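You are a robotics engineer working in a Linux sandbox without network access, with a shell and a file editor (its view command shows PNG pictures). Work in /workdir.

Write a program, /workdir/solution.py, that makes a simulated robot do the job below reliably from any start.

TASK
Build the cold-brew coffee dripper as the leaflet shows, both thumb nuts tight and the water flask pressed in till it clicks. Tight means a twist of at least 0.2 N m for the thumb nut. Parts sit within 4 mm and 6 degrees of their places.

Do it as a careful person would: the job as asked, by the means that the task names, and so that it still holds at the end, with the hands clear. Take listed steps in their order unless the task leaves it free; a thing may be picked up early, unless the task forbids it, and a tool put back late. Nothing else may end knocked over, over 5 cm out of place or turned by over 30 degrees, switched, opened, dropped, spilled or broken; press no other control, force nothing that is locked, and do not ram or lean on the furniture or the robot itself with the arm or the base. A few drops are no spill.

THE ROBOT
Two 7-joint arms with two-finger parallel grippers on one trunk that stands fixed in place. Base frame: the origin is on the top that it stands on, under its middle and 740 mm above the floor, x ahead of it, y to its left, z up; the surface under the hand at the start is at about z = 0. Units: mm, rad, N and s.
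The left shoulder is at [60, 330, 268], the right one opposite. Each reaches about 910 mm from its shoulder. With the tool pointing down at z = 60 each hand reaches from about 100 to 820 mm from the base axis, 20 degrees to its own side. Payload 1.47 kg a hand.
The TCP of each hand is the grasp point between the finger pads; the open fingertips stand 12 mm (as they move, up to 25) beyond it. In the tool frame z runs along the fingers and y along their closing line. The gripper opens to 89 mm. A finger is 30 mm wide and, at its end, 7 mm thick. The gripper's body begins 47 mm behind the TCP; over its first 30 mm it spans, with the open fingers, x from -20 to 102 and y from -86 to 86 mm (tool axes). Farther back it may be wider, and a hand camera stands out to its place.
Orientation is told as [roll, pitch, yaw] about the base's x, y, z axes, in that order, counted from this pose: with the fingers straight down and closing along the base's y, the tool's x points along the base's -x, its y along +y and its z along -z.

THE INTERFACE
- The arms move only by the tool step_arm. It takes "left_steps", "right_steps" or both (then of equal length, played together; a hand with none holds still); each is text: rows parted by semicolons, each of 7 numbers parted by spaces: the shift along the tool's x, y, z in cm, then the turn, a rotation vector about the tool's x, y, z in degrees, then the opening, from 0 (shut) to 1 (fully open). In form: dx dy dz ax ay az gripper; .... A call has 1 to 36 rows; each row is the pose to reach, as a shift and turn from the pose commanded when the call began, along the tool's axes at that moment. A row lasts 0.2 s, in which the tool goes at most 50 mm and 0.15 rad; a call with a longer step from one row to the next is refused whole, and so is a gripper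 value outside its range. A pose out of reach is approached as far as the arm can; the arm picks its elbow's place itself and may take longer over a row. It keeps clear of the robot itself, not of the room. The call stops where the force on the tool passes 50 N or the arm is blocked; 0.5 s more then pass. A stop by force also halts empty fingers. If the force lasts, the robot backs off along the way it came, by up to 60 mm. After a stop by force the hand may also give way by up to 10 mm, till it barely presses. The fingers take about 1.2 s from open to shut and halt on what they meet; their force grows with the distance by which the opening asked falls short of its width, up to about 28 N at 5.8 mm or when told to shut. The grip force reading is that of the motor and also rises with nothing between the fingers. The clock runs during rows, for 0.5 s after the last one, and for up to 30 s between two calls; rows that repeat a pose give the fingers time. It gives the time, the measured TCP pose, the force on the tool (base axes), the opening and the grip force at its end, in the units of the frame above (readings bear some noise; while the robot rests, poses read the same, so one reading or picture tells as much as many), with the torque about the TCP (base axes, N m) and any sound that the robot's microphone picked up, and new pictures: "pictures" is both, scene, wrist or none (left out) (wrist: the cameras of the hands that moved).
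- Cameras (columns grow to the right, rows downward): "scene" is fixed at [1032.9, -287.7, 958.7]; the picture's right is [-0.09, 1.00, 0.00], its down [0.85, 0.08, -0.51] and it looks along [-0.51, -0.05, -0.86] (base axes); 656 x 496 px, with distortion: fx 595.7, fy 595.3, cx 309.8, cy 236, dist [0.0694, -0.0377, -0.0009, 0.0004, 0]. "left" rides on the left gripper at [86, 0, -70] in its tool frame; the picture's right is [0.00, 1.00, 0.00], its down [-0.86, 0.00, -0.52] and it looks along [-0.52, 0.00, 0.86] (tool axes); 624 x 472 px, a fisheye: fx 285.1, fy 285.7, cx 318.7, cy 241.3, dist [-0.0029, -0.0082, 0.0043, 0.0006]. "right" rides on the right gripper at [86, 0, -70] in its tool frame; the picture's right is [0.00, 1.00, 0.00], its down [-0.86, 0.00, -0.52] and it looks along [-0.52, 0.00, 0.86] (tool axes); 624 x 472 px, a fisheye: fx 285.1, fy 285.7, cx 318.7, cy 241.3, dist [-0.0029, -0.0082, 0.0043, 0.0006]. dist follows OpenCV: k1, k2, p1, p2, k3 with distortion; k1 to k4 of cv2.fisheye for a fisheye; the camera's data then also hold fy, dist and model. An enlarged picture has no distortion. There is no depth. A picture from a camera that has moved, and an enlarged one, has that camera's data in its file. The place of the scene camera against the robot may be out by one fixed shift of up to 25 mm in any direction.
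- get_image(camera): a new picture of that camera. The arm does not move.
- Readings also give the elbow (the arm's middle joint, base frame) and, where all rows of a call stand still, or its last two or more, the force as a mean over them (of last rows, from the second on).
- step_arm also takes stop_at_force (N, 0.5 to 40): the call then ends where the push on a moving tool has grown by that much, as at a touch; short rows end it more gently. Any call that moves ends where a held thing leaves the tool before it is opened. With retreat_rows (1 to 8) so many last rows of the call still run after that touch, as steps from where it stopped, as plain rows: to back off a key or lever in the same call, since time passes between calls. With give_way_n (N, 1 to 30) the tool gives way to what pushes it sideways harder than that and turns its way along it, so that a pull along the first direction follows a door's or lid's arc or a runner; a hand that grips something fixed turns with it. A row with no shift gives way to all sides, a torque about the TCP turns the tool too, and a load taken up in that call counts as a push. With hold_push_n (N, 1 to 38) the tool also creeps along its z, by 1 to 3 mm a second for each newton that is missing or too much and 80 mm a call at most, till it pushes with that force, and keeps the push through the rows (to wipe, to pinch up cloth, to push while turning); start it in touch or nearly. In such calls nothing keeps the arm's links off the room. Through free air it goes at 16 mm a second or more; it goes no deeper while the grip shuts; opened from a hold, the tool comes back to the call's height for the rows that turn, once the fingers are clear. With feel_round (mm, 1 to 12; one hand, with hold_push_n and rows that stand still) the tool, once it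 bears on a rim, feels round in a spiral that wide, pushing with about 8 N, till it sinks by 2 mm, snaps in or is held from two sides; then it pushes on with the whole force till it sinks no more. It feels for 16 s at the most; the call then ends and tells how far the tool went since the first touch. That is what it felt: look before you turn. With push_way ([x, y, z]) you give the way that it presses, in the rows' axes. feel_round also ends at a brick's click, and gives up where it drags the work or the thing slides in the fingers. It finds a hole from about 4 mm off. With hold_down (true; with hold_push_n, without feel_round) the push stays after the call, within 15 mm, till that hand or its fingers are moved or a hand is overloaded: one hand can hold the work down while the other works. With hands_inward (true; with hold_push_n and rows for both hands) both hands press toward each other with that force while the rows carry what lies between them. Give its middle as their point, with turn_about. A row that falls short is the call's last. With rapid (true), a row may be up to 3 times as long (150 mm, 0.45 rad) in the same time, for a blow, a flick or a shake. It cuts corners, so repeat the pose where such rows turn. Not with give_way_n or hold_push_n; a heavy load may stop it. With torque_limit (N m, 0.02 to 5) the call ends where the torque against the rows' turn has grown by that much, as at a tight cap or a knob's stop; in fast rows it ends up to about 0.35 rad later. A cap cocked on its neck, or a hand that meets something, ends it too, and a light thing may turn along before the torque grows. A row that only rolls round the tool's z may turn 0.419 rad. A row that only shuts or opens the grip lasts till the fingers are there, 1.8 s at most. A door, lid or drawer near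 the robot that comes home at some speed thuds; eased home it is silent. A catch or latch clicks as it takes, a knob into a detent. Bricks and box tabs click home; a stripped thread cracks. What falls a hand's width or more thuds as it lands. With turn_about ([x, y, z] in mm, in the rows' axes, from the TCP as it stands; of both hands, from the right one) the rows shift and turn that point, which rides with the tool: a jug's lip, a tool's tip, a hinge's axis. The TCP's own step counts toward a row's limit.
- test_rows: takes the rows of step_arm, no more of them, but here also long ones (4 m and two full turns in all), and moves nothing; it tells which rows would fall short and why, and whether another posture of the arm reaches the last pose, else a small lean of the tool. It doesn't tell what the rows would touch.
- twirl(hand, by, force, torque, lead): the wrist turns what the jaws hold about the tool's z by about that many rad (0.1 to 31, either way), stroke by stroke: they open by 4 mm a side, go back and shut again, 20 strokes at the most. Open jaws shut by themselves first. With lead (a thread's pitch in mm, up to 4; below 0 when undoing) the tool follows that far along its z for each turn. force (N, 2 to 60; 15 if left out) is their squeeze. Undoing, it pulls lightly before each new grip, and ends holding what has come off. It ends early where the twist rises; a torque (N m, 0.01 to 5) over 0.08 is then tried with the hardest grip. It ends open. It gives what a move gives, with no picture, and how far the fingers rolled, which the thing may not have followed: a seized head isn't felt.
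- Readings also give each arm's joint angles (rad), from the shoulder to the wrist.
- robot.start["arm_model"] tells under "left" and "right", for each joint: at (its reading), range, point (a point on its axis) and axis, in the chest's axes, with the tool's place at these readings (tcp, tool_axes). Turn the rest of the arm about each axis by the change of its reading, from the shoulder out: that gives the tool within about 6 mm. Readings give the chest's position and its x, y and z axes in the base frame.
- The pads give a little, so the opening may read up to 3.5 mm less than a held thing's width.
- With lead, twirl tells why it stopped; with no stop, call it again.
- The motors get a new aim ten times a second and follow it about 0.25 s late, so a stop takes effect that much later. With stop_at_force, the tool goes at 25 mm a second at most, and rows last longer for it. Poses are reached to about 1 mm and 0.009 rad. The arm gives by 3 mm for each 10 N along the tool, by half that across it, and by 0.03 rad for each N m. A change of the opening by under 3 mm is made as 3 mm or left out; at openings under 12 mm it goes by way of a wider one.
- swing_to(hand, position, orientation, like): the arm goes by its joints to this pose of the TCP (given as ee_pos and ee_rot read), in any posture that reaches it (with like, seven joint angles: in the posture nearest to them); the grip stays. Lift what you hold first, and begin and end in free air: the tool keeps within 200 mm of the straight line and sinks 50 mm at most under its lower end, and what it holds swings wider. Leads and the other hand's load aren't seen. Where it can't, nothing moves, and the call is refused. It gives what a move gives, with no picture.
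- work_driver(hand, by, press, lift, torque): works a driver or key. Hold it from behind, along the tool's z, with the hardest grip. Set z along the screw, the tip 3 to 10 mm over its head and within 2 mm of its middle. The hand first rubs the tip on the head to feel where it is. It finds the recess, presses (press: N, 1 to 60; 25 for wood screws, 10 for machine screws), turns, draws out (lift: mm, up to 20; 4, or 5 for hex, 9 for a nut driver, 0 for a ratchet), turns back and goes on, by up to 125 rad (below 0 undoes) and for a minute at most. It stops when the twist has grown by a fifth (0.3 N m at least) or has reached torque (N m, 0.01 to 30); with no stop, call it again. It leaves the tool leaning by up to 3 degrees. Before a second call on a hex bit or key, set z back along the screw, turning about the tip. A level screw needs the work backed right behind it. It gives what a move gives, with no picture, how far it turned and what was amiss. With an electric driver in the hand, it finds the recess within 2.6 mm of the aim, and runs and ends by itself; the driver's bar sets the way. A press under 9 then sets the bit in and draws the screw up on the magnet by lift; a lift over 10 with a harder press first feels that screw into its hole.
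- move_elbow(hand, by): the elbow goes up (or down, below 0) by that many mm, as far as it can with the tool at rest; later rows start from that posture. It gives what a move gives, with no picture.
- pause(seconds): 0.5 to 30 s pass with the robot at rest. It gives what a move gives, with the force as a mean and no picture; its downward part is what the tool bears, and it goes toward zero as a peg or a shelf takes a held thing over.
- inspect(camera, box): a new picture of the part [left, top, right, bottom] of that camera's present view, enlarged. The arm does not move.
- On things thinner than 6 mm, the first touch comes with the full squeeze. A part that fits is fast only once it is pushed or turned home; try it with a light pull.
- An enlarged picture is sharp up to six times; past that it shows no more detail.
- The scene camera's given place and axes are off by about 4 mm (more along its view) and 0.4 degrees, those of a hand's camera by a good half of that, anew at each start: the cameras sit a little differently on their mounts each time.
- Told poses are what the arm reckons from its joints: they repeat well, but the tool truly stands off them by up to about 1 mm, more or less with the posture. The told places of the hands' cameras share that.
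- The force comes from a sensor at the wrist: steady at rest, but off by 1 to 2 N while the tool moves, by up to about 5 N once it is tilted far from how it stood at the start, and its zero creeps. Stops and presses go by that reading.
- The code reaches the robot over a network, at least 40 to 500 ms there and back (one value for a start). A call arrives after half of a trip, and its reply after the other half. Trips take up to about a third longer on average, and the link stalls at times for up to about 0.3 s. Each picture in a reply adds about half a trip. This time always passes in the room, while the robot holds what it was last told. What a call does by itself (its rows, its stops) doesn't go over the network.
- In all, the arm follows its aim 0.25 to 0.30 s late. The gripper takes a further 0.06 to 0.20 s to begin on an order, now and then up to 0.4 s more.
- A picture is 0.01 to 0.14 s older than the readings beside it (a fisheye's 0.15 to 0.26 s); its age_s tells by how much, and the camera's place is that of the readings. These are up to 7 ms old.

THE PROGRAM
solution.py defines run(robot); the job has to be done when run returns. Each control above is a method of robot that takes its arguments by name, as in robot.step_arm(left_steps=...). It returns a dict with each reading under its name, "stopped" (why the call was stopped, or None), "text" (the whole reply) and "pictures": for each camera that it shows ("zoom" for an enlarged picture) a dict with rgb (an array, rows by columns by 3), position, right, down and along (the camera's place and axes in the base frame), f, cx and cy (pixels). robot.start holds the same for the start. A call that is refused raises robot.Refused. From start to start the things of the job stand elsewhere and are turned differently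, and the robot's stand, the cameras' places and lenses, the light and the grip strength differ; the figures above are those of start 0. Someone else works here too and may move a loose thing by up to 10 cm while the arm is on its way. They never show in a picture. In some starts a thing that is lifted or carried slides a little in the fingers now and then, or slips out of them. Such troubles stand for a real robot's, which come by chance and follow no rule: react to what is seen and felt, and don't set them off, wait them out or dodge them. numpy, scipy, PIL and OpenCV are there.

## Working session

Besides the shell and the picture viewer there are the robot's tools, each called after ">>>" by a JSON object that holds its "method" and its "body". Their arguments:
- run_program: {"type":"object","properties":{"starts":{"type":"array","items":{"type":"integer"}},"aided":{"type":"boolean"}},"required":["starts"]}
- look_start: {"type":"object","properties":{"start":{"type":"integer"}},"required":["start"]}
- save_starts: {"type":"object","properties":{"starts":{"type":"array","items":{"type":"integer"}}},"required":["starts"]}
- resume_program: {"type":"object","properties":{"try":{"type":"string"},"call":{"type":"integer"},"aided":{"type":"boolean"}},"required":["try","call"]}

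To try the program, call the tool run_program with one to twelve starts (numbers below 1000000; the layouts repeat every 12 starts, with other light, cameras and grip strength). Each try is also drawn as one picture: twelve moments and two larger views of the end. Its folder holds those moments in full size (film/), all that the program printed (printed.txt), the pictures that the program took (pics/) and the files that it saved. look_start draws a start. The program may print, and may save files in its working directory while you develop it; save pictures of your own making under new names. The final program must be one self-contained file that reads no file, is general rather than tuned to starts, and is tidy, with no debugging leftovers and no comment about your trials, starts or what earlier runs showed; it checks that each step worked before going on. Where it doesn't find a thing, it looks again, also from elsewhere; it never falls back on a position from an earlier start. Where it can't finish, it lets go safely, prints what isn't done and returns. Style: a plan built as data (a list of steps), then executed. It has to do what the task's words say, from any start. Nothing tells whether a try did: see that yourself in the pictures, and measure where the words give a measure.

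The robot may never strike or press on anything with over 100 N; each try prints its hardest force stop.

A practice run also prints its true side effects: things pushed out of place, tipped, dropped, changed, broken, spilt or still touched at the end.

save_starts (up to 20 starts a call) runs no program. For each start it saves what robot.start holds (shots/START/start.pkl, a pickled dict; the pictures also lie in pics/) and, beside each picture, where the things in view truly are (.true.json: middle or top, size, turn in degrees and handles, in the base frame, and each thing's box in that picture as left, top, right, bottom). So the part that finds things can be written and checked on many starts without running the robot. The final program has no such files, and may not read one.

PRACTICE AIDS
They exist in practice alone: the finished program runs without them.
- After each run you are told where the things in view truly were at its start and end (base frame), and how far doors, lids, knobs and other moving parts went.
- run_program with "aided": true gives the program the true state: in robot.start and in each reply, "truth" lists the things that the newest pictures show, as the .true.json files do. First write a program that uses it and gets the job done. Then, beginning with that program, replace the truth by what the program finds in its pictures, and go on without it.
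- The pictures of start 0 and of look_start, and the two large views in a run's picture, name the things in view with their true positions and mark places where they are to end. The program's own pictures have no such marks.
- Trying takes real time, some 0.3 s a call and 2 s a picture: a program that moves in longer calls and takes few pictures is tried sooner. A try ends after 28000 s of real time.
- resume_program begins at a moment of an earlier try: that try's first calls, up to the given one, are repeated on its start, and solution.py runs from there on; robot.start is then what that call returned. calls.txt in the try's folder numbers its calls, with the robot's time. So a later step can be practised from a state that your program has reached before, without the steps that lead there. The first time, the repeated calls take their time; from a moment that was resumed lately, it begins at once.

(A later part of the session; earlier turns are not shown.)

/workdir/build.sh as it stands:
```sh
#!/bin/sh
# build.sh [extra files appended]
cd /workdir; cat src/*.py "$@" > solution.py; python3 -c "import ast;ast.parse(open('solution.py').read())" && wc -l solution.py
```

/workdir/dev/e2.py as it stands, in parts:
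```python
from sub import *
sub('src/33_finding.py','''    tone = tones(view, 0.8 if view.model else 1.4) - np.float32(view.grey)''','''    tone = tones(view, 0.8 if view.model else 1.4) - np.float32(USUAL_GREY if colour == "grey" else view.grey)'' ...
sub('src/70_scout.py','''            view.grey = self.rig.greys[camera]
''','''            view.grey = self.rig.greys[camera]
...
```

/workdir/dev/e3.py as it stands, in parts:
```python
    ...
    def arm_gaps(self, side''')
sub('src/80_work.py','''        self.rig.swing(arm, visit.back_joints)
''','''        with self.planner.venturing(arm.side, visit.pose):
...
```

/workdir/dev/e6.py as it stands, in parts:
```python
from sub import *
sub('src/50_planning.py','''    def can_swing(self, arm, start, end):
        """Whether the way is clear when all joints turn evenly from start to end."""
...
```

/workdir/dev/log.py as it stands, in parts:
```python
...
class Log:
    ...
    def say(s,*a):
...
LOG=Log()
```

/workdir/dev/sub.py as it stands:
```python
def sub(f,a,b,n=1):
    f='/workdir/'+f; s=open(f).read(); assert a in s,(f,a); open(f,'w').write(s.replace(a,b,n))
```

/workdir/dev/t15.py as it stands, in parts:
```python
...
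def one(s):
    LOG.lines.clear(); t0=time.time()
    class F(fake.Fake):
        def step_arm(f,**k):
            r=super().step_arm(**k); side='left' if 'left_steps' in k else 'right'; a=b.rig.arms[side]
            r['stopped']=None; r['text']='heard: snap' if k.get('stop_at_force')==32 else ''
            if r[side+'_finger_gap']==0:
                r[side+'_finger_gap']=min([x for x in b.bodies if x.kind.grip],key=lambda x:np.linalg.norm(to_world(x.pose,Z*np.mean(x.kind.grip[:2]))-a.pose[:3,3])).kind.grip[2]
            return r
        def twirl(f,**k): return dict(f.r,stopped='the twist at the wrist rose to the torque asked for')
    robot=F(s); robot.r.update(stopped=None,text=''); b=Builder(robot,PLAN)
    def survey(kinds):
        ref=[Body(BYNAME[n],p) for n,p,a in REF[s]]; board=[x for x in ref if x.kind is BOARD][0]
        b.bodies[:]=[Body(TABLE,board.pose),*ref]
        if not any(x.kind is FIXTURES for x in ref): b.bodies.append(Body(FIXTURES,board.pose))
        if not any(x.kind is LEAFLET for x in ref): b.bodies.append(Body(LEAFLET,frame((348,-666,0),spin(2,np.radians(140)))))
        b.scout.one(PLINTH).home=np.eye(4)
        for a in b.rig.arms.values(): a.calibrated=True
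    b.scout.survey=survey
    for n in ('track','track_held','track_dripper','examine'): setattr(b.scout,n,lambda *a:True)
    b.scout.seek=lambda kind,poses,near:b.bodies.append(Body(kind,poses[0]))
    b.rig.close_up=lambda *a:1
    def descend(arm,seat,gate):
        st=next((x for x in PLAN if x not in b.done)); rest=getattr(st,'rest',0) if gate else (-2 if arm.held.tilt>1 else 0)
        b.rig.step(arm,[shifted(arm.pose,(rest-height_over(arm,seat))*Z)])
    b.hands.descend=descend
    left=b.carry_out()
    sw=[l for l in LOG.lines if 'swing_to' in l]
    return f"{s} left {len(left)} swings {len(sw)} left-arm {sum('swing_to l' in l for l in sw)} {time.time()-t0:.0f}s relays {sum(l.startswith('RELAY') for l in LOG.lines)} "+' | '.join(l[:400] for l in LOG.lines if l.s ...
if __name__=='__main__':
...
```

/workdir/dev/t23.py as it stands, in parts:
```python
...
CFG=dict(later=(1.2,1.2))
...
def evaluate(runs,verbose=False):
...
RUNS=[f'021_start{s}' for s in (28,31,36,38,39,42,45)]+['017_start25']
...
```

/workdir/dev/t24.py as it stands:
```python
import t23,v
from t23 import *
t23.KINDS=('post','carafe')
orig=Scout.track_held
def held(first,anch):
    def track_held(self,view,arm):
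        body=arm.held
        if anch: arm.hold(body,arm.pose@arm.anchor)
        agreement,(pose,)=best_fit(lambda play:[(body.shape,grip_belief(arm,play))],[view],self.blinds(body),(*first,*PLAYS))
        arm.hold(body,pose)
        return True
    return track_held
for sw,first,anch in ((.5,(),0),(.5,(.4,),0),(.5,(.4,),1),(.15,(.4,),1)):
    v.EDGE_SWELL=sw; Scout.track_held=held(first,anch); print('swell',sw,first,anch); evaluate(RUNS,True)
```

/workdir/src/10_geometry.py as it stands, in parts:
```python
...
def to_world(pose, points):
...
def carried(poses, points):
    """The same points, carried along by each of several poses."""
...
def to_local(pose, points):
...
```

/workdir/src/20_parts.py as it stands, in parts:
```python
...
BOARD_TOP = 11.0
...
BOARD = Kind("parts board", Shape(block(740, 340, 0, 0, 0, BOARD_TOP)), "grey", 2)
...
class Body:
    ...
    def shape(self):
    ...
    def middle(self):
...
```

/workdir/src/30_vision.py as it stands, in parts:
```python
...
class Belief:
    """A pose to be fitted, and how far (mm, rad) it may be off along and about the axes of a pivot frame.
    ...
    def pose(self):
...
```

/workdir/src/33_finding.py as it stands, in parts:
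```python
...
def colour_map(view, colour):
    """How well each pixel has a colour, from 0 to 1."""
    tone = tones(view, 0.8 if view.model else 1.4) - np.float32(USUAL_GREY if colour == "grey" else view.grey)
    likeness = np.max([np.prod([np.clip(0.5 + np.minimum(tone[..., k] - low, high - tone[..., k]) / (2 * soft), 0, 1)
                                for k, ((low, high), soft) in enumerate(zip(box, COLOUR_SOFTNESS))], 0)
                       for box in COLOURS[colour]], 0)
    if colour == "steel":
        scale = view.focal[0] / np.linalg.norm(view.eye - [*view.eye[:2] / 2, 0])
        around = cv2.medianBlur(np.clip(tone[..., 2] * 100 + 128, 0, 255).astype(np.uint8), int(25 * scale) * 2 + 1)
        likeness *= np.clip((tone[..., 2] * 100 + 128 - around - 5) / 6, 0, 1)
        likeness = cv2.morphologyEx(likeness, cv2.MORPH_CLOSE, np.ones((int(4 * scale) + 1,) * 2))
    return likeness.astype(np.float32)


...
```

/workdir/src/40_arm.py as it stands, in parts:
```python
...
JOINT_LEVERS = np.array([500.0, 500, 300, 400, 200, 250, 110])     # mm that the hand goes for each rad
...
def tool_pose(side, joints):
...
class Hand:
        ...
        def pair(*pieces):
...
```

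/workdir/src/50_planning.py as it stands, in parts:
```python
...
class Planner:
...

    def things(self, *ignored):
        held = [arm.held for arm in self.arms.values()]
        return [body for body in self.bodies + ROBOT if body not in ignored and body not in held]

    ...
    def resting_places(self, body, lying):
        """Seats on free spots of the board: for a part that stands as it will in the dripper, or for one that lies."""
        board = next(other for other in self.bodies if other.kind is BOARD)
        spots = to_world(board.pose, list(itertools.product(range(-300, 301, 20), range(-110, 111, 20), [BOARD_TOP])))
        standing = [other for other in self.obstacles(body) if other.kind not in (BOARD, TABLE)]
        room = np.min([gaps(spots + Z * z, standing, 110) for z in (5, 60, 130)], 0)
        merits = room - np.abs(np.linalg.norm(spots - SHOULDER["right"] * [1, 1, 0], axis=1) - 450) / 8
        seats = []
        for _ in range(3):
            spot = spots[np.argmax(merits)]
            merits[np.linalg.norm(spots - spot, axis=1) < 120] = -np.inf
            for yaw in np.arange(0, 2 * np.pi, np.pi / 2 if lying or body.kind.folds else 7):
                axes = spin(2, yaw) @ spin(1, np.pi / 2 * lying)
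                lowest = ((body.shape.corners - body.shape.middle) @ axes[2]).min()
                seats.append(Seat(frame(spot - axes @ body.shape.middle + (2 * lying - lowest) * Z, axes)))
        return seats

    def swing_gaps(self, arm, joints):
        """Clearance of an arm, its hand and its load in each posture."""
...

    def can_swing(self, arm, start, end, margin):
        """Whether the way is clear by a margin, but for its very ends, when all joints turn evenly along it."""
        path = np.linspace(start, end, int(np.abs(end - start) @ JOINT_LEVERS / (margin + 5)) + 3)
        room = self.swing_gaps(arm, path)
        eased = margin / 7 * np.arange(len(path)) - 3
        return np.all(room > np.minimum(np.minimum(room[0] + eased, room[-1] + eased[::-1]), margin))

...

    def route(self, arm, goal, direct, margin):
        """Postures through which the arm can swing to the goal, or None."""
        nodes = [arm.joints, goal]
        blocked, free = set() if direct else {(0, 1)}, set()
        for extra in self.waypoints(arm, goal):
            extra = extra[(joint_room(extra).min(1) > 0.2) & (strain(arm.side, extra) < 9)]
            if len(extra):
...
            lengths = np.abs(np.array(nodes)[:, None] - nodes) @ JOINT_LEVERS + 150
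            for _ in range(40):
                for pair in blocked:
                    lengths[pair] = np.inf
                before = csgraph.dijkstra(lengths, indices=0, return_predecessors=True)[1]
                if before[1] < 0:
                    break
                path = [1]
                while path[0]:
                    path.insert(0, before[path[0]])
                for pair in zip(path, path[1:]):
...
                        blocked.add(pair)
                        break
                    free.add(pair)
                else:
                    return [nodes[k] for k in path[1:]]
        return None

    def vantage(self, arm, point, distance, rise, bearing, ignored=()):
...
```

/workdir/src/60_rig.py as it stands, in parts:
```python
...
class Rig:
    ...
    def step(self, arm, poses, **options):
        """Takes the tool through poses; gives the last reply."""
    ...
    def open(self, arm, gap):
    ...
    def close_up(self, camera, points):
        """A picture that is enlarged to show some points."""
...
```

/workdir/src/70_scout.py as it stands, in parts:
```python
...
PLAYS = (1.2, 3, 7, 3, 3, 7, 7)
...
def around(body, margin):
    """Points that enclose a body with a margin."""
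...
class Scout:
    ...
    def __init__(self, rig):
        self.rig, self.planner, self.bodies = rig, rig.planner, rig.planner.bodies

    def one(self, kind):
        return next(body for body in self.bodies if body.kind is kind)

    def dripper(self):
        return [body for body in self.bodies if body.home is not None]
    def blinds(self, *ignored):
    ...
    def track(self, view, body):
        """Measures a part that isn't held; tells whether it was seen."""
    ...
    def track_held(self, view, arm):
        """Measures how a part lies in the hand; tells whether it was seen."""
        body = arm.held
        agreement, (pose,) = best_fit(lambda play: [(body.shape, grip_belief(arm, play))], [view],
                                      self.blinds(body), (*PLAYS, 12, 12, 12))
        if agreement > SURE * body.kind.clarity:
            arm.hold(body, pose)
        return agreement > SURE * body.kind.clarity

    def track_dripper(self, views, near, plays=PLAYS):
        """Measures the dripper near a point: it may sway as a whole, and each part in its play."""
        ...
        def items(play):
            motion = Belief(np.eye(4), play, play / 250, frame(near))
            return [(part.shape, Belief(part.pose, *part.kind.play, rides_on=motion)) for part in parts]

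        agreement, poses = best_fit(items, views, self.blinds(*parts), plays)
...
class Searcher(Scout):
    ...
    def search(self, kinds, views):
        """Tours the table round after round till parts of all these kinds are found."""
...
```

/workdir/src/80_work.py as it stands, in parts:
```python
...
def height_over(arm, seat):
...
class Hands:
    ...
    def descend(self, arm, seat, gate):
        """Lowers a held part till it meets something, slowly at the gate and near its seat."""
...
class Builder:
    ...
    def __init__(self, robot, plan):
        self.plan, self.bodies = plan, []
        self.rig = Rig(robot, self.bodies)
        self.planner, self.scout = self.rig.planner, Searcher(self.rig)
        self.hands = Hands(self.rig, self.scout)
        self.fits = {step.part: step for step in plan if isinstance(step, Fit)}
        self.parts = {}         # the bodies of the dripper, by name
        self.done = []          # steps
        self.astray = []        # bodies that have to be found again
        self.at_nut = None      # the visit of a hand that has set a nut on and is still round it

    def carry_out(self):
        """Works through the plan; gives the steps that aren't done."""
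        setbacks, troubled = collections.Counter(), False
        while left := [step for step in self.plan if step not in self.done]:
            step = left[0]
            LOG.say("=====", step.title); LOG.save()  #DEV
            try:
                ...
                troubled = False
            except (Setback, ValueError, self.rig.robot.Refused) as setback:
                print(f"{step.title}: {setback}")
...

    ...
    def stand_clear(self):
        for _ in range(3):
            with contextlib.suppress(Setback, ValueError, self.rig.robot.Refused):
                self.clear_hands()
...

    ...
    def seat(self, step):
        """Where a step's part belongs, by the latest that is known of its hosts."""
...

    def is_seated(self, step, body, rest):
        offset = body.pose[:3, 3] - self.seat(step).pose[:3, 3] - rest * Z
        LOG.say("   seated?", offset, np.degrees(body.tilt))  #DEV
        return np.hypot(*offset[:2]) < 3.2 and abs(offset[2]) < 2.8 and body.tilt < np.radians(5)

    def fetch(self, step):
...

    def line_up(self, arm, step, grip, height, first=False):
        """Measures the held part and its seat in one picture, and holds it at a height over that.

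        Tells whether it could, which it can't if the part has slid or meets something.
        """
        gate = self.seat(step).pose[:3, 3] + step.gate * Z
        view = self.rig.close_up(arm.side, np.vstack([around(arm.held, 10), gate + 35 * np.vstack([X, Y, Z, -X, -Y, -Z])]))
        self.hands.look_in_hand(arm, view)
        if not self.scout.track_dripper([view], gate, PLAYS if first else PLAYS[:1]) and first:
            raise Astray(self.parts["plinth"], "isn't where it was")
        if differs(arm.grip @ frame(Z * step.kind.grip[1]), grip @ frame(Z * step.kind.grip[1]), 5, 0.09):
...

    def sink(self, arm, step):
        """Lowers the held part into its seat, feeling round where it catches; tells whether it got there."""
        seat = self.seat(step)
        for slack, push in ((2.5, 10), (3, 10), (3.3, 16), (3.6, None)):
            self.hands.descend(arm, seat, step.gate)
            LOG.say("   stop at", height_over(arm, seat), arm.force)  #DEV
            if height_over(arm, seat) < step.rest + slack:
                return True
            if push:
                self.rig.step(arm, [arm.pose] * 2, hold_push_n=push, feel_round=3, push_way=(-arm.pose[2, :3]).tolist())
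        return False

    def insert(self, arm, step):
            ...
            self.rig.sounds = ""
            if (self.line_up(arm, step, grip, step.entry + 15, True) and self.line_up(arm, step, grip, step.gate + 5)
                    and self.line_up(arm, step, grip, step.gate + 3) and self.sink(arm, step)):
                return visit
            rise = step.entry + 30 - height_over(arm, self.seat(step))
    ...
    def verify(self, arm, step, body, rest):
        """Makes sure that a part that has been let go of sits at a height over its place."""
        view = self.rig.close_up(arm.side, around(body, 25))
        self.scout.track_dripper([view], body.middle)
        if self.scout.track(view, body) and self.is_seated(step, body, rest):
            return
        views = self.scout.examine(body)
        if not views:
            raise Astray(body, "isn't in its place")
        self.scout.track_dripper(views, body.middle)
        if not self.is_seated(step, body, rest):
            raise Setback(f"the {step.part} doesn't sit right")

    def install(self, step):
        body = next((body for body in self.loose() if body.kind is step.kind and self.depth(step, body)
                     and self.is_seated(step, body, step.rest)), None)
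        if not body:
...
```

```bash
cd /workdir/dev; sed -i 's/^for sw,first,anch in .*/for sw,first,anch in ((.15,(.4,),0),(.15,(.25,),0),(.3,(.25,),0),(.3,(.15,.5),0)):/' t24.py; time python3 t24.py
```

```text
swell 0.15 (0.4,) 0
post           n13 depth mean [-1.3 -1.2 -1.1] rms [1.54 1.52 1.49] max 2.7 | side rms [0.44 0.4  0.35] tilt 0.7
     28F:0.5 28F:-2.0 31:-0.1 36F:-2.3 38F:-0.2 38:-0.7 39F:-1.5 39:-1.1 42:0.2 42:-0.0 45F:-1.4 25F:-2.7 25F:-2.4
carafe         n 9 depth mean [ 0.2 -0.   0.1] rms [1.54 1.72 1.37] max 3.2 | side rms [1.42 1.46 1.5 ] tilt 0.6
     28F:-1.1 31:1.3 31F:-1.0 36F:-1.1 38:0.1 39F:-1.1 42:0.5 45:3.2 25:-0.2
swell 0.15 (0.25,) 0
post           n13 depth mean [-1.1 -0.9 -1.1] rms [1.37 1.16 1.39] max 2.6 | side rms [0.44 0.41 0.36] tilt 0.7
     28F:-1.3 28F:-1.6 31:-0.2 36F:-1.9 38F:-0.3 38:-0.3 39F:-1.6 39:-1.2 42:0.2 42:0.2 45F:-1.3 25F:-2.6 25F:-2.0
carafe         n 9 depth mean [ 0.  -0.1 -0. ] rms [1.53 1.74 1.58] max 3.1 | side rms [1.39 1.6  1.43] tilt 0.5
     28F:-1.6 31:1.8 31F:-0.3 36F:-0.8 38:0.1 39F:-2.5 42:0.3 45:3.1 25:-0.1
swell 0.3 (0.25,) 0
post           n13 depth mean [-1.1 -1.  -1.1] rms [1.55 1.4  1.47] max 2.8 | side rms [0.44 0.41 0.36] tilt 0.8
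     28F:-1.2 28F:-1.6 31:-0.1 36F:-1.9 38F:-0.0 38:-0.3 39F:-1.4 39:-0.9 42:0.3 42:0.3 45F:-2.5 25F:-2.8 25F:-1.9
carafe         n 9 depth mean [ 0.1 -0.1  0.3] rms [1.83 1.93 1.75] max 4.1 | side rms [1.39 1.59 1.49] tilt 0.8
     28F:-1.2 31:1.4 31F:-0.1 36F:-0.9 38:-0.0 39F:-2.1 42:0.3 45:4.1 25:1.4
swell 0.3 (0.15, 0.5) 0
post           n13 depth mean [-1.1 -0.9 -1. ] rms [1.52 1.33 1.41] max 2.7 | side rms [0.44 0.41 0.37] tilt 0.9
     28F:-1.0 28F:-1.4 31:-0.2 36F:-1.6 38F:0.7 38:-0.2 39F:-1.6 39:-1.0 42:0.2 42:0.5 45F:-2.7 25F:-2.3 25F:-1.8
carafe         n 9 depth mean [-0.1 -0.1  0.5] rms [1.52 1.51 1.96] max 4.3 | side rms [1.37 1.47 1.56] tilt 1.2
     28F:-1.2 31:2.5 31F:0.7 36F:-1.2 38:-1.6 39F:-1.1 42:0.4 45:4.3 25:1.7
real	1m9.576s
user	2m14.365s
sys	0m0.770s
```

```bash
cd /workdir/dev; cat > e7.py <<'EOF'
from sub import *
sub('src/70_scout.py','self.blinds(body), (*PLAYS, 12, 12, 12))','self.blinds(body), (0.3, *PLAYS, 12, 12, 12))')
sub('src/70_scout.py','''            return [(part.shape, Belief(part.pose, *part.kind.play, rides_on=motion)) for part in parts]
''','''            return [(part.shape, Belief(part.pose, *(np.multiply(own, min(1, play)) for own in part.kind.play),
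                                        rides_on=motion)) for part in parts]
''')
EOF
python3 e7.py; cat > t24.py <<'EOF'
import t23,v
from t23 import *
t23.KINDS=('post','thumb nut','lid','flask','narrow shelf','wide shelf')
for later in ((1.2,1.2),(.6,.3),(.4,.15)):
    CFG['later']=later; print(later); evaluate(RUNS,False)
EOF
time python3 t24.py
```

```text
(1.2, 1.2)
post           n13 depth mean [-1.2 -1.1 -1.1] rms [1.43 1.39 1.4 ] max 2.2 | side rms [0.44 0.41 0.37] tilt 0.6
wide shelf     n 7 depth mean [0.3 0.1 0.3] rms [0.62 0.4  0.5 ] max 0.9 | side rms [0.56 0.63 0.47] tilt 0.3
narrow shelf   n 8 depth mean [0.  0.2 0.4] rms [0.27 0.32 0.5 ] max 0.9 | side rms [0.49 0.55 0.55] tilt 0.2
thumb nut      n14 depth mean [ 0.2 -0.   0.6] rms [1.21 1.23 1.47] max 4.7 | side rms [0.56 0.48 0.51] tilt 0.2
flask          n 7 depth mean [-0.1 -0.   0.2] rms [0.44 0.38 0.53] max 0.9 | side rms [0.38 0.36 0.43] tilt 0.1
lid            n 7 depth mean [0.1 0.2 0.5] rms [0.41 0.44 0.52] max 0.7 | side rms [0.46 0.42 0.54] tilt 0.2
(0.6, 0.3)
post           n13 depth mean [-1.2 -1.1 -1.2] rms [1.43 1.41 1.43] max 2.2 | side rms [0.44 0.41 0.37] tilt 0.6
wide shelf     n 7 depth mean [0.3 0.  0.2] rms [0.62 0.47 0.47] max 0.7 | side rms [0.56 0.55 0.43] tilt 0.3
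narrow shelf   n 8 depth mean [0.  0.1 0.1] rms [0.27 0.22 0.25] max 0.5 | side rms [0.49 0.54 0.53] tilt 0.2
thumb nut      n14 depth mean [0.2 0.1 0.1] rms [1.21 1.16 1.17] max 3.7 | side rms [0.56 0.47 0.5 ] tilt 0.2
flask          n 7 depth mean [-0.1 -0.   0.1] rms [0.44 0.38 0.51] max 0.9 | side rms [0.38 0.37 0.43] tilt 0.1
lid            n 7 depth mean [0.1 0.2 0.3] rms [0.41 0.46 0.38] max 0.7 | side rms [0.46 0.42 0.51] tilt 0.2
(0.4, 0.15)
post           n13 depth mean [-1.2 -1.1 -1.2] rms [1.43 1.42 1.43] max 2.2 | side rms [0.44 0.41 0.36] tilt 0.6
wide shelf     n 7 depth mean [0.3 0.  0.1] rms [0.62 0.5  0.44] max 0.6 | side rms [0.56 0.55 0.51] tilt 0.3
narrow shelf   n 8 depth mean [0. 0. 0.] rms [0.27 0.2  0.22] max 0.4 | side rms [0.49 0.49 0.5 ] tilt 0.2
thumb nut      n14 depth mean [0.2 0.1 0.1] rms [1.21 1.14 1.15] max 3.6 | side rms [0.56 0.48 0.48] tilt 0.2
flask          n 7 depth mean [-0.1 -0.1  0.1] rms [0.44 0.41 0.49] max 0.9 | side rms [0.38 0.39 0.46] tilt 0.1
lid            n 7 depth mean [0.1 0.1 0.1] rms [0.41 0.5  0.47] max 0.8 | side rms [0.46 0.41 0.45] tilt 0.2
real	7m48.822s
user	15m12.767s
sys	0m0.949s
```

```bash
cd /workdir/dev; cat > e8.py <<'EOF'
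from sub import *
sub('src/33_finding.py','''        around = cv2.medianBlur(np.clip(tone[..., 2] * 100 + 128, 0, 255).astype(np.uint8), int(25 * scale) * 2 + 1)
        likeness *= np.clip((tone[..., 2] * 100 + 128 - around - 5) / 6, 0, 1)
''','''        level = tone[..., 2] * 100 + 128
        usual = cv2.medianBlur(np.clip(level, 0, 255).astype(np.uint8), min(int(25 * scale), 100) * 2 + 1)
        likeness *= np.clip((level - usual - 5) / 6, 0, 1)
''')
sub('src/80_work.py','''    def line_up(self, arm, step, grip, height, first=False):
        """Measures the held part and its seat in one picture, and holds it at a height over that.

        Tells whether it could, which it can't if the part has slid or meets something.
        """
''','''    def line_up(self, arm, step, grip, height, plays):
        """Measures the held part and its seat in one picture, and holds it at a height over that.

        Plays are how far (mm) the dripper may be off. Tells whether it could, which it can't if the part has slid
        or meets something.
        """
''')
sub('src/80_work.py','''        if not self.scout.track_dripper([view], gate, PLAYS if first else PLAYS[:1]) and first:
''','''        if not self.scout.track_dripper([view], gate, plays) and plays is PLAYS:
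''')
sub('src/80_work.py','''            if (self.line_up(arm, step, grip, step.entry + 15, True) and self.line_up(arm, step, grip, step.gate + 5)
                    and self.line_up(arm, step, grip, step.gate + 3) and self.sink(arm, step)):
''','''            stages = (step.entry + 15, PLAYS), (step.gate + 5, (0.5, 1.2)), (step.gate + 3, (0.2, 1.2))
            if all(self.line_up(arm, step, grip, *stage) for stage in stages) and self.sink(arm, step):
''')
sub('src/80_work.py','''        seat = self.seat(step)
        for slack, push in ((2.5, 10), (3, 10), (3.3, 16), (3.6, None)):
            self.hands.descend(arm, seat, step.gate)
            LOG.say("   stop at", height_over(arm, seat), arm.force)  #DEV
            if height_over(arm, seat) < step.rest + slack:
                return True
            if push:
                self.rig.step(arm, [arm.pose] * 2, hold_push_n=push, feel_round=3, push_way=(-arm.pose[2, :3]).tolist())
        return False
''','''        seat, heights = self.seat(step), []
        for slack, push in ((min(2.5, step.entry / 5), 10), (3, 10), (3.3, 16), (3.6, None)):
            self.hands.descend(arm, seat, step.gate)
            heights.append(height_over(arm, seat))
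            LOG.say("   stop at", height_over(arm, seat), arm.force)  #DEV
            if heights[-1] < step.rest + slack:
                return True
            if not push or len(heights) > 2 and heights[-1] > max(heights[0], step.gate) - 3:
                return False
            self.rig.step(arm, [arm.pose] * 2, hold_push_n=push, feel_round=3, push_way=(-arm.pose[2, :3]).tolist())
''')
sub('src/80_work.py','''    def is_seated(self, step, body, rest):
        offset = body.pose[:3, 3] - self.seat(step).pose[:3, 3] - rest * Z
        LOG.say("   seated?", offset, np.degrees(body.tilt))  #DEV
        return np.hypot(*offset[:2]) < 3.2 and abs(offset[2]) < 2.8 and body.tilt < np.radians(5)
''','''    def misfit(self, step, body, rest):
        """How far a part is from sitting at a height over its place, as a share of what is allowed."""
        offset = body.pose[:3, 3] - self.seat(step).pose[:3, 3] - rest * Z
        LOG.say("   seated?", offset, np.degrees(body.tilt))  #DEV
        return max(np.hypot(*offset[:2]) / 3.2, abs(offset[2]) / 2.8, body.tilt / np.radians(min(5, 0.8 * step.entry)))
''')
sub('src/80_work.py','''        """Makes sure that a part that has been let go of sits at a height over its place."""
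        view = self.rig.close_up(arm.side, around(body, 25))
        self.scout.track_dripper([view], body.middle)
        if self.scout.track(view, body) and self.is_seated(step, body, rest):
            return
''','''        """Makes sure that a part that has been let go of sits at a height over its place.

        One picture does where it leaves no doubt, unless the seat is so shallow that the part could perch on its rim.
        """
        view = self.rig.close_up(arm.side, around(body, 25))
        self.scout.track_dripper([view], body.middle)
        if self.scout.track(view, body) and self.misfit(step, body, rest) < 0.75 and step.entry > 5:
            return
''')
sub('src/80_work.py','''        if not self.is_seated(step, body, rest):
''','''        if self.misfit(step, body, rest) > 1:
''')
sub('src/80_work.py','''and self.is_seated(step, body, step.rest)), None)''','''and self.misfit(step, body, step.rest) < 1), None)''')
sub('src/80_work.py','''            except (Setback, ValueError, self.rig.robot.Refused) as setback:''','''            except self.mishaps as setback:''')
sub('src/80_work.py','''contextlib.suppress(Setback, ValueError, self.rig.robot.Refused)''','''contextlib.suppress(*self.mishaps)''')
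sub('src/80_work.py','''        self.fits = {''','''        self.mishaps = Setback, robot.Refused, ValueError, LookupError, ArithmeticError, cv2.error
        self.fits = {''')
EOF
python3 e8.py; cd ..; cat > dev/st2.py <<'EOF'
import glob,re,sys,numpy as np
for f in sorted(glob.glob('/workdir/runs/021*/log.txt')):
    held=False;out=[];step=''
    for l in open(f):
        if l.startswith('====='): step=l[6:].strip().split()[-1]
        if "'stop_at_force': 15" in l: held=True; cur=[]; out.append((step,cur))
        if "'stop_at_force': 8" in l or 'twirl' in l or 'SETBACK' in l: held=False
        m=re.search(r'-> (\[.*?\])',l)
        if m and held: p=eval(m[1]); cur.append((((p[0]-396)+(p[1]+226))*.707,p[2]))
    print(f[-17:-8],' '.join(f"{s}:{c[0][0]:.0f}>{max(a for a,b in c):.0f}^{max(b for a,b in c):.0f}" for s,c in out if c))
EOF
python3 dev/st2.py; grep -B4 -A1 "left the tool" runs/017_start33/log.txt | cut -c1-200
```

```text
1_start28 post:125>125^250 post:60>330^263 carafe:-194>-30^449 carafe:-53>-53^228 shelf:-41>-32^419 glass:-3>30^262 sieve:141>141^306 shelf:-42>-0^338 nut:61>61^342 nut:118>118^342 valve:88>95^360 flask:-50>25^394 lid:-101>-60^491
1_start29 
1_start31 post:60>60^209 post:125>125^209 carafe:-103>-23^352 carafe:-52>-52^229 shelf:-40>-32^419 glass:30>38^262 sieve:-116>-16^355 shelf:-40>10^334 nut:190>190^342 nut:189>189^91 nut:110>110^342 valve:75>89^360 flask:-11>9^445 lid:-189>-53^546
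1_start36 post:59>59^249 post:124>124^208 carafe:-199>-21^347 shelf:-40>-34^415 glass:-28>11^321 sieve:147>147^306 shelf:-41>2^337 nut:197>197^341 nut:114>114^342 valve:-148>-60^363 flask:95>99^392 lid:-140>-60^490
1_start38 post:125>125^248 post:59>256^208 carafe:-149>-25^462 shelf:-39>-32^417 glass:88>88^258 sieve:196>196^305 shelf:-40>2^339 nut:189>189^342 nut:-158>-58^340 valve:222>222^146
1_start39 post:60>60^246 post:124>124^208 carafe:-99>17^239 shelf:-41>19^512 glass:96>96^274 sieve:200>200^308 shelf:-40>4^452 nut:189>189^342 nut:189>189^343 valve:-179>-52^416 flask:-17>-4^562 lid:102>116^435
1_start42 post:124>124^244 post:60>321^264 carafe:128>128^304 shelf:-40>-33^418 glass:-14>14^322 sieve:94>94^307 shelf:-40>2^338 nut:163>163^342 nut:192>192^96 nut:90>102^344 valve:-86>11^361 flask:-197>-71^523 lid:-183>-48^479
1_start45 post:125>125^245 post:59>333^264 carafe:-198>-31^456 shelf:-41>-33^418 glass:97>140^344 sieve:141>141^308 shelf:-41>1^337 nut:209>209^94 nut:93>102^120 nut:88>112^374 nut:107>123^93 nut:127>127^93 nut:88>110^360 valve:67>67^361 flask:33>53^388 lid:-192>-40^475
   [1260] t3004 step_arm r {'right_steps': 3, 'stop_at_force': 6} -> [473.7, -153.4, 74.4] F[-2.1, -1.6, -0.1] g53.0  
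  fit#295 track thumb nut | 0.86 p1.2 [ 0.3 -0.2 -0. ] [ 0.2 -0.1  0. ]
   [1263] t3008 step_arm r {'right_steps': 9, 'stop_at_force': 6} -> [473.4, -169.3, 43.7] F[-2.4, -1.6, -0.1] g53.0  
   [1264] t3009 step_arm r {'right_steps': 1} -> [473.5, -169.1, 43.9] F[-2.4, -1.4, 0.0] g26.9  
   [1265] t3011 step_arm r {'right_steps': 5, 'stop_at_force': 15} -> [473.2, -168.4, 78.2] F[-2.6, -1.9, -0.3] g0.0 stopped in row 4 (right hand): the held thing left the tool 
SETBACK the thumb nut slipped out of the fingers 
```

```bash
cd /workdir/dev; cat > e9.py <<'EOF'
from sub import *
sub('src/50_planning.py','''    def can_swing(self, arm, start, end, margin):
        """Whether the way is clear by a margin, but for its very ends, when all joints turn evenly along it."""
        path = np.linspace(start, end, int(np.abs(end - start) @ JOINT_LEVERS / (margin + 5)) + 3)
''','''    def overhang(self, arm, joints):
        """How far beyond the edge of the board a hand holds its load in each posture."""
        if not arm.held:
            return np.zeros(len(joints))
        middles = carried(tool_pose(arm.side, joints) @ arm.grip, arm.held.shape.middle[None])[:, 0]
        return np.max(np.abs(to_local(self.one(BOARD).pose, middles)[:, :2]) - BOARD.shape.box[1, :2], 1)

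    def can_swing(self, arm, start, end, margin, overhang):
        """Whether the way is clear by a margin, but for its very ends, when all joints turn evenly along it."""
        path = np.linspace(start, end, int(np.abs(end - start) @ JOINT_LEVERS / (margin + 5)) + 3)
        if self.overhang(arm, path).max() > overhang:
            return False
''')
sub('src/50_planning.py','''    def route(self, arm, goal, direct, margin):
        """Postures through which the arm can swing to the goal, or None."""
        nodes = [arm.joints, goal]
''','''    def route(self, arm, goal, direct, margin, leeway=10.0):
        """Postures through which the arm can swing to the goal, or None; a load stays over the board if it can."""
        nodes = [arm.joints, goal]
        overhang = self.overhang(arm, nodes).max(initial=-25) + leeway
''')
sub('src/50_planning.py','''                nodes += list(extra[self.swing_gaps(arm, extra) > margin + 3])
''','''                nodes += list(extra[(self.swing_gaps(arm, extra) > margin + 3) & (self.overhang(arm, extra) < overhang)])
''')
sub('src/50_planning.py','''                for pair in zip(path, path[1:]):
                    if pair not in free and not self.can_swing(arm, nodes[pair[0]], nodes[pair[1]], margin):
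                        blocked.add(pair)
                        break
                    free.add(pair)
                else:
                    return [nodes[k] for k in path[1:]]
        return None
''','''                for a, b in zip(path, path[1:]):
                    if (a, b) not in free and not self.can_swing(arm, nodes[a], nodes[b], margin, overhang):
                        blocked.add((a, b))
                        break
                    free.add((a, b))
                else:
                    return [nodes[k] for k in path[1:]]
        arm.held and LOG.say("OVERHANG", leeway, arm.held.kind.name)  #DEV
        return self.route(arm, goal, direct, margin, np.inf) if arm.held and leeway < np.inf else None
''')
sub('src/50_planning.py','''        board = next(other for other in self.bodies if other.kind is BOARD)
        spots = to_world(board.pose, list(itertools.product(range(-300, 301, 20), range(-110, 111, 20), [BOARD_TOP])))
''','''        grid = itertools.product(range(-300, 301, 20), range(-110, 111, 20), [BOARD_TOP])
        spots = to_world(self.one(BOARD).pose, list(grid))
''')
sub('src/50_planning.py','''    def things(self, *ignored):''','''    def one(self, kind):
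        return next(body for body in self.bodies if body.kind is kind)

    def things(self, *ignored):''')
sub('src/70_scout.py','''        self.rig, self.planner, self.bodies = rig, rig.planner, rig.planner.bodies

    def one(self, kind):
        return next(body for body in self.bodies if body.kind is kind)
''','''        self.rig, self.planner, self.bodies, self.one = rig, rig.planner, rig.planner.bodies, rig.planner.one
''')
s=open('t15.py').read()
s=s.replace("l.startswith(('SETBACK','NOWAY'))","l.startswith(('SETBACK','NOWAY','OVERHANG'))").replace("setattr(b.scout,n,lambda *a:True)","setattr(b.scout,n,lambda *a:True)")
open('t15.py','w').write(s)
EOF
python3 e9.py; time python3 t15.py 0 1 2 3 4 6 7 8 10 11
```

```text
0 left 0 swings 61 left-arm 1 31s relays 0 
1 left 0 swings 63 left-arm 1 48s relays 1 
2 left 0 swings 60 left-arm 1 63s relays 1 NOWAY ([ 0.72,  0.42, -0.27,  1.45, -0.28,  2.27, -0.43]) ([ 1.04, -0.52, -0.02,  2.9 , -0.21,  1.29,  1.7 ]) | SETBACK the right arm finds no way 
3 left 0 swings 62 left-arm 1 31s relays 0 
4 left 0 swings 60 left-arm 1 26s relays 0 
6 left 0 swings 70 left-arm 1 47s relays 1 OVERHANG 10.00 flask
7 left 0 swings 66 left-arm 1 44s relays 1 
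8 left 0 swings 68 left-arm 1 75s relays 1 
10 left 0 swings 75 left-arm 1 70s relays 0 OVERHANG 10.00 post
11 left 0 swings 64 left-arm 1 39s relays 0 
real	4m15.837s
user	7m49.446s
sys	0m0.872s
```

```bash
cd /workdir; grep -ho "heard: [a-z, ]*" runs/021*/log.txt | sort | uniq -c; ./build.sh dev/log.py
```

```text
      6 heard: snap
      1 heard: thud
      1 heard: thud, thud, thud, thud
2534 solution.py
```

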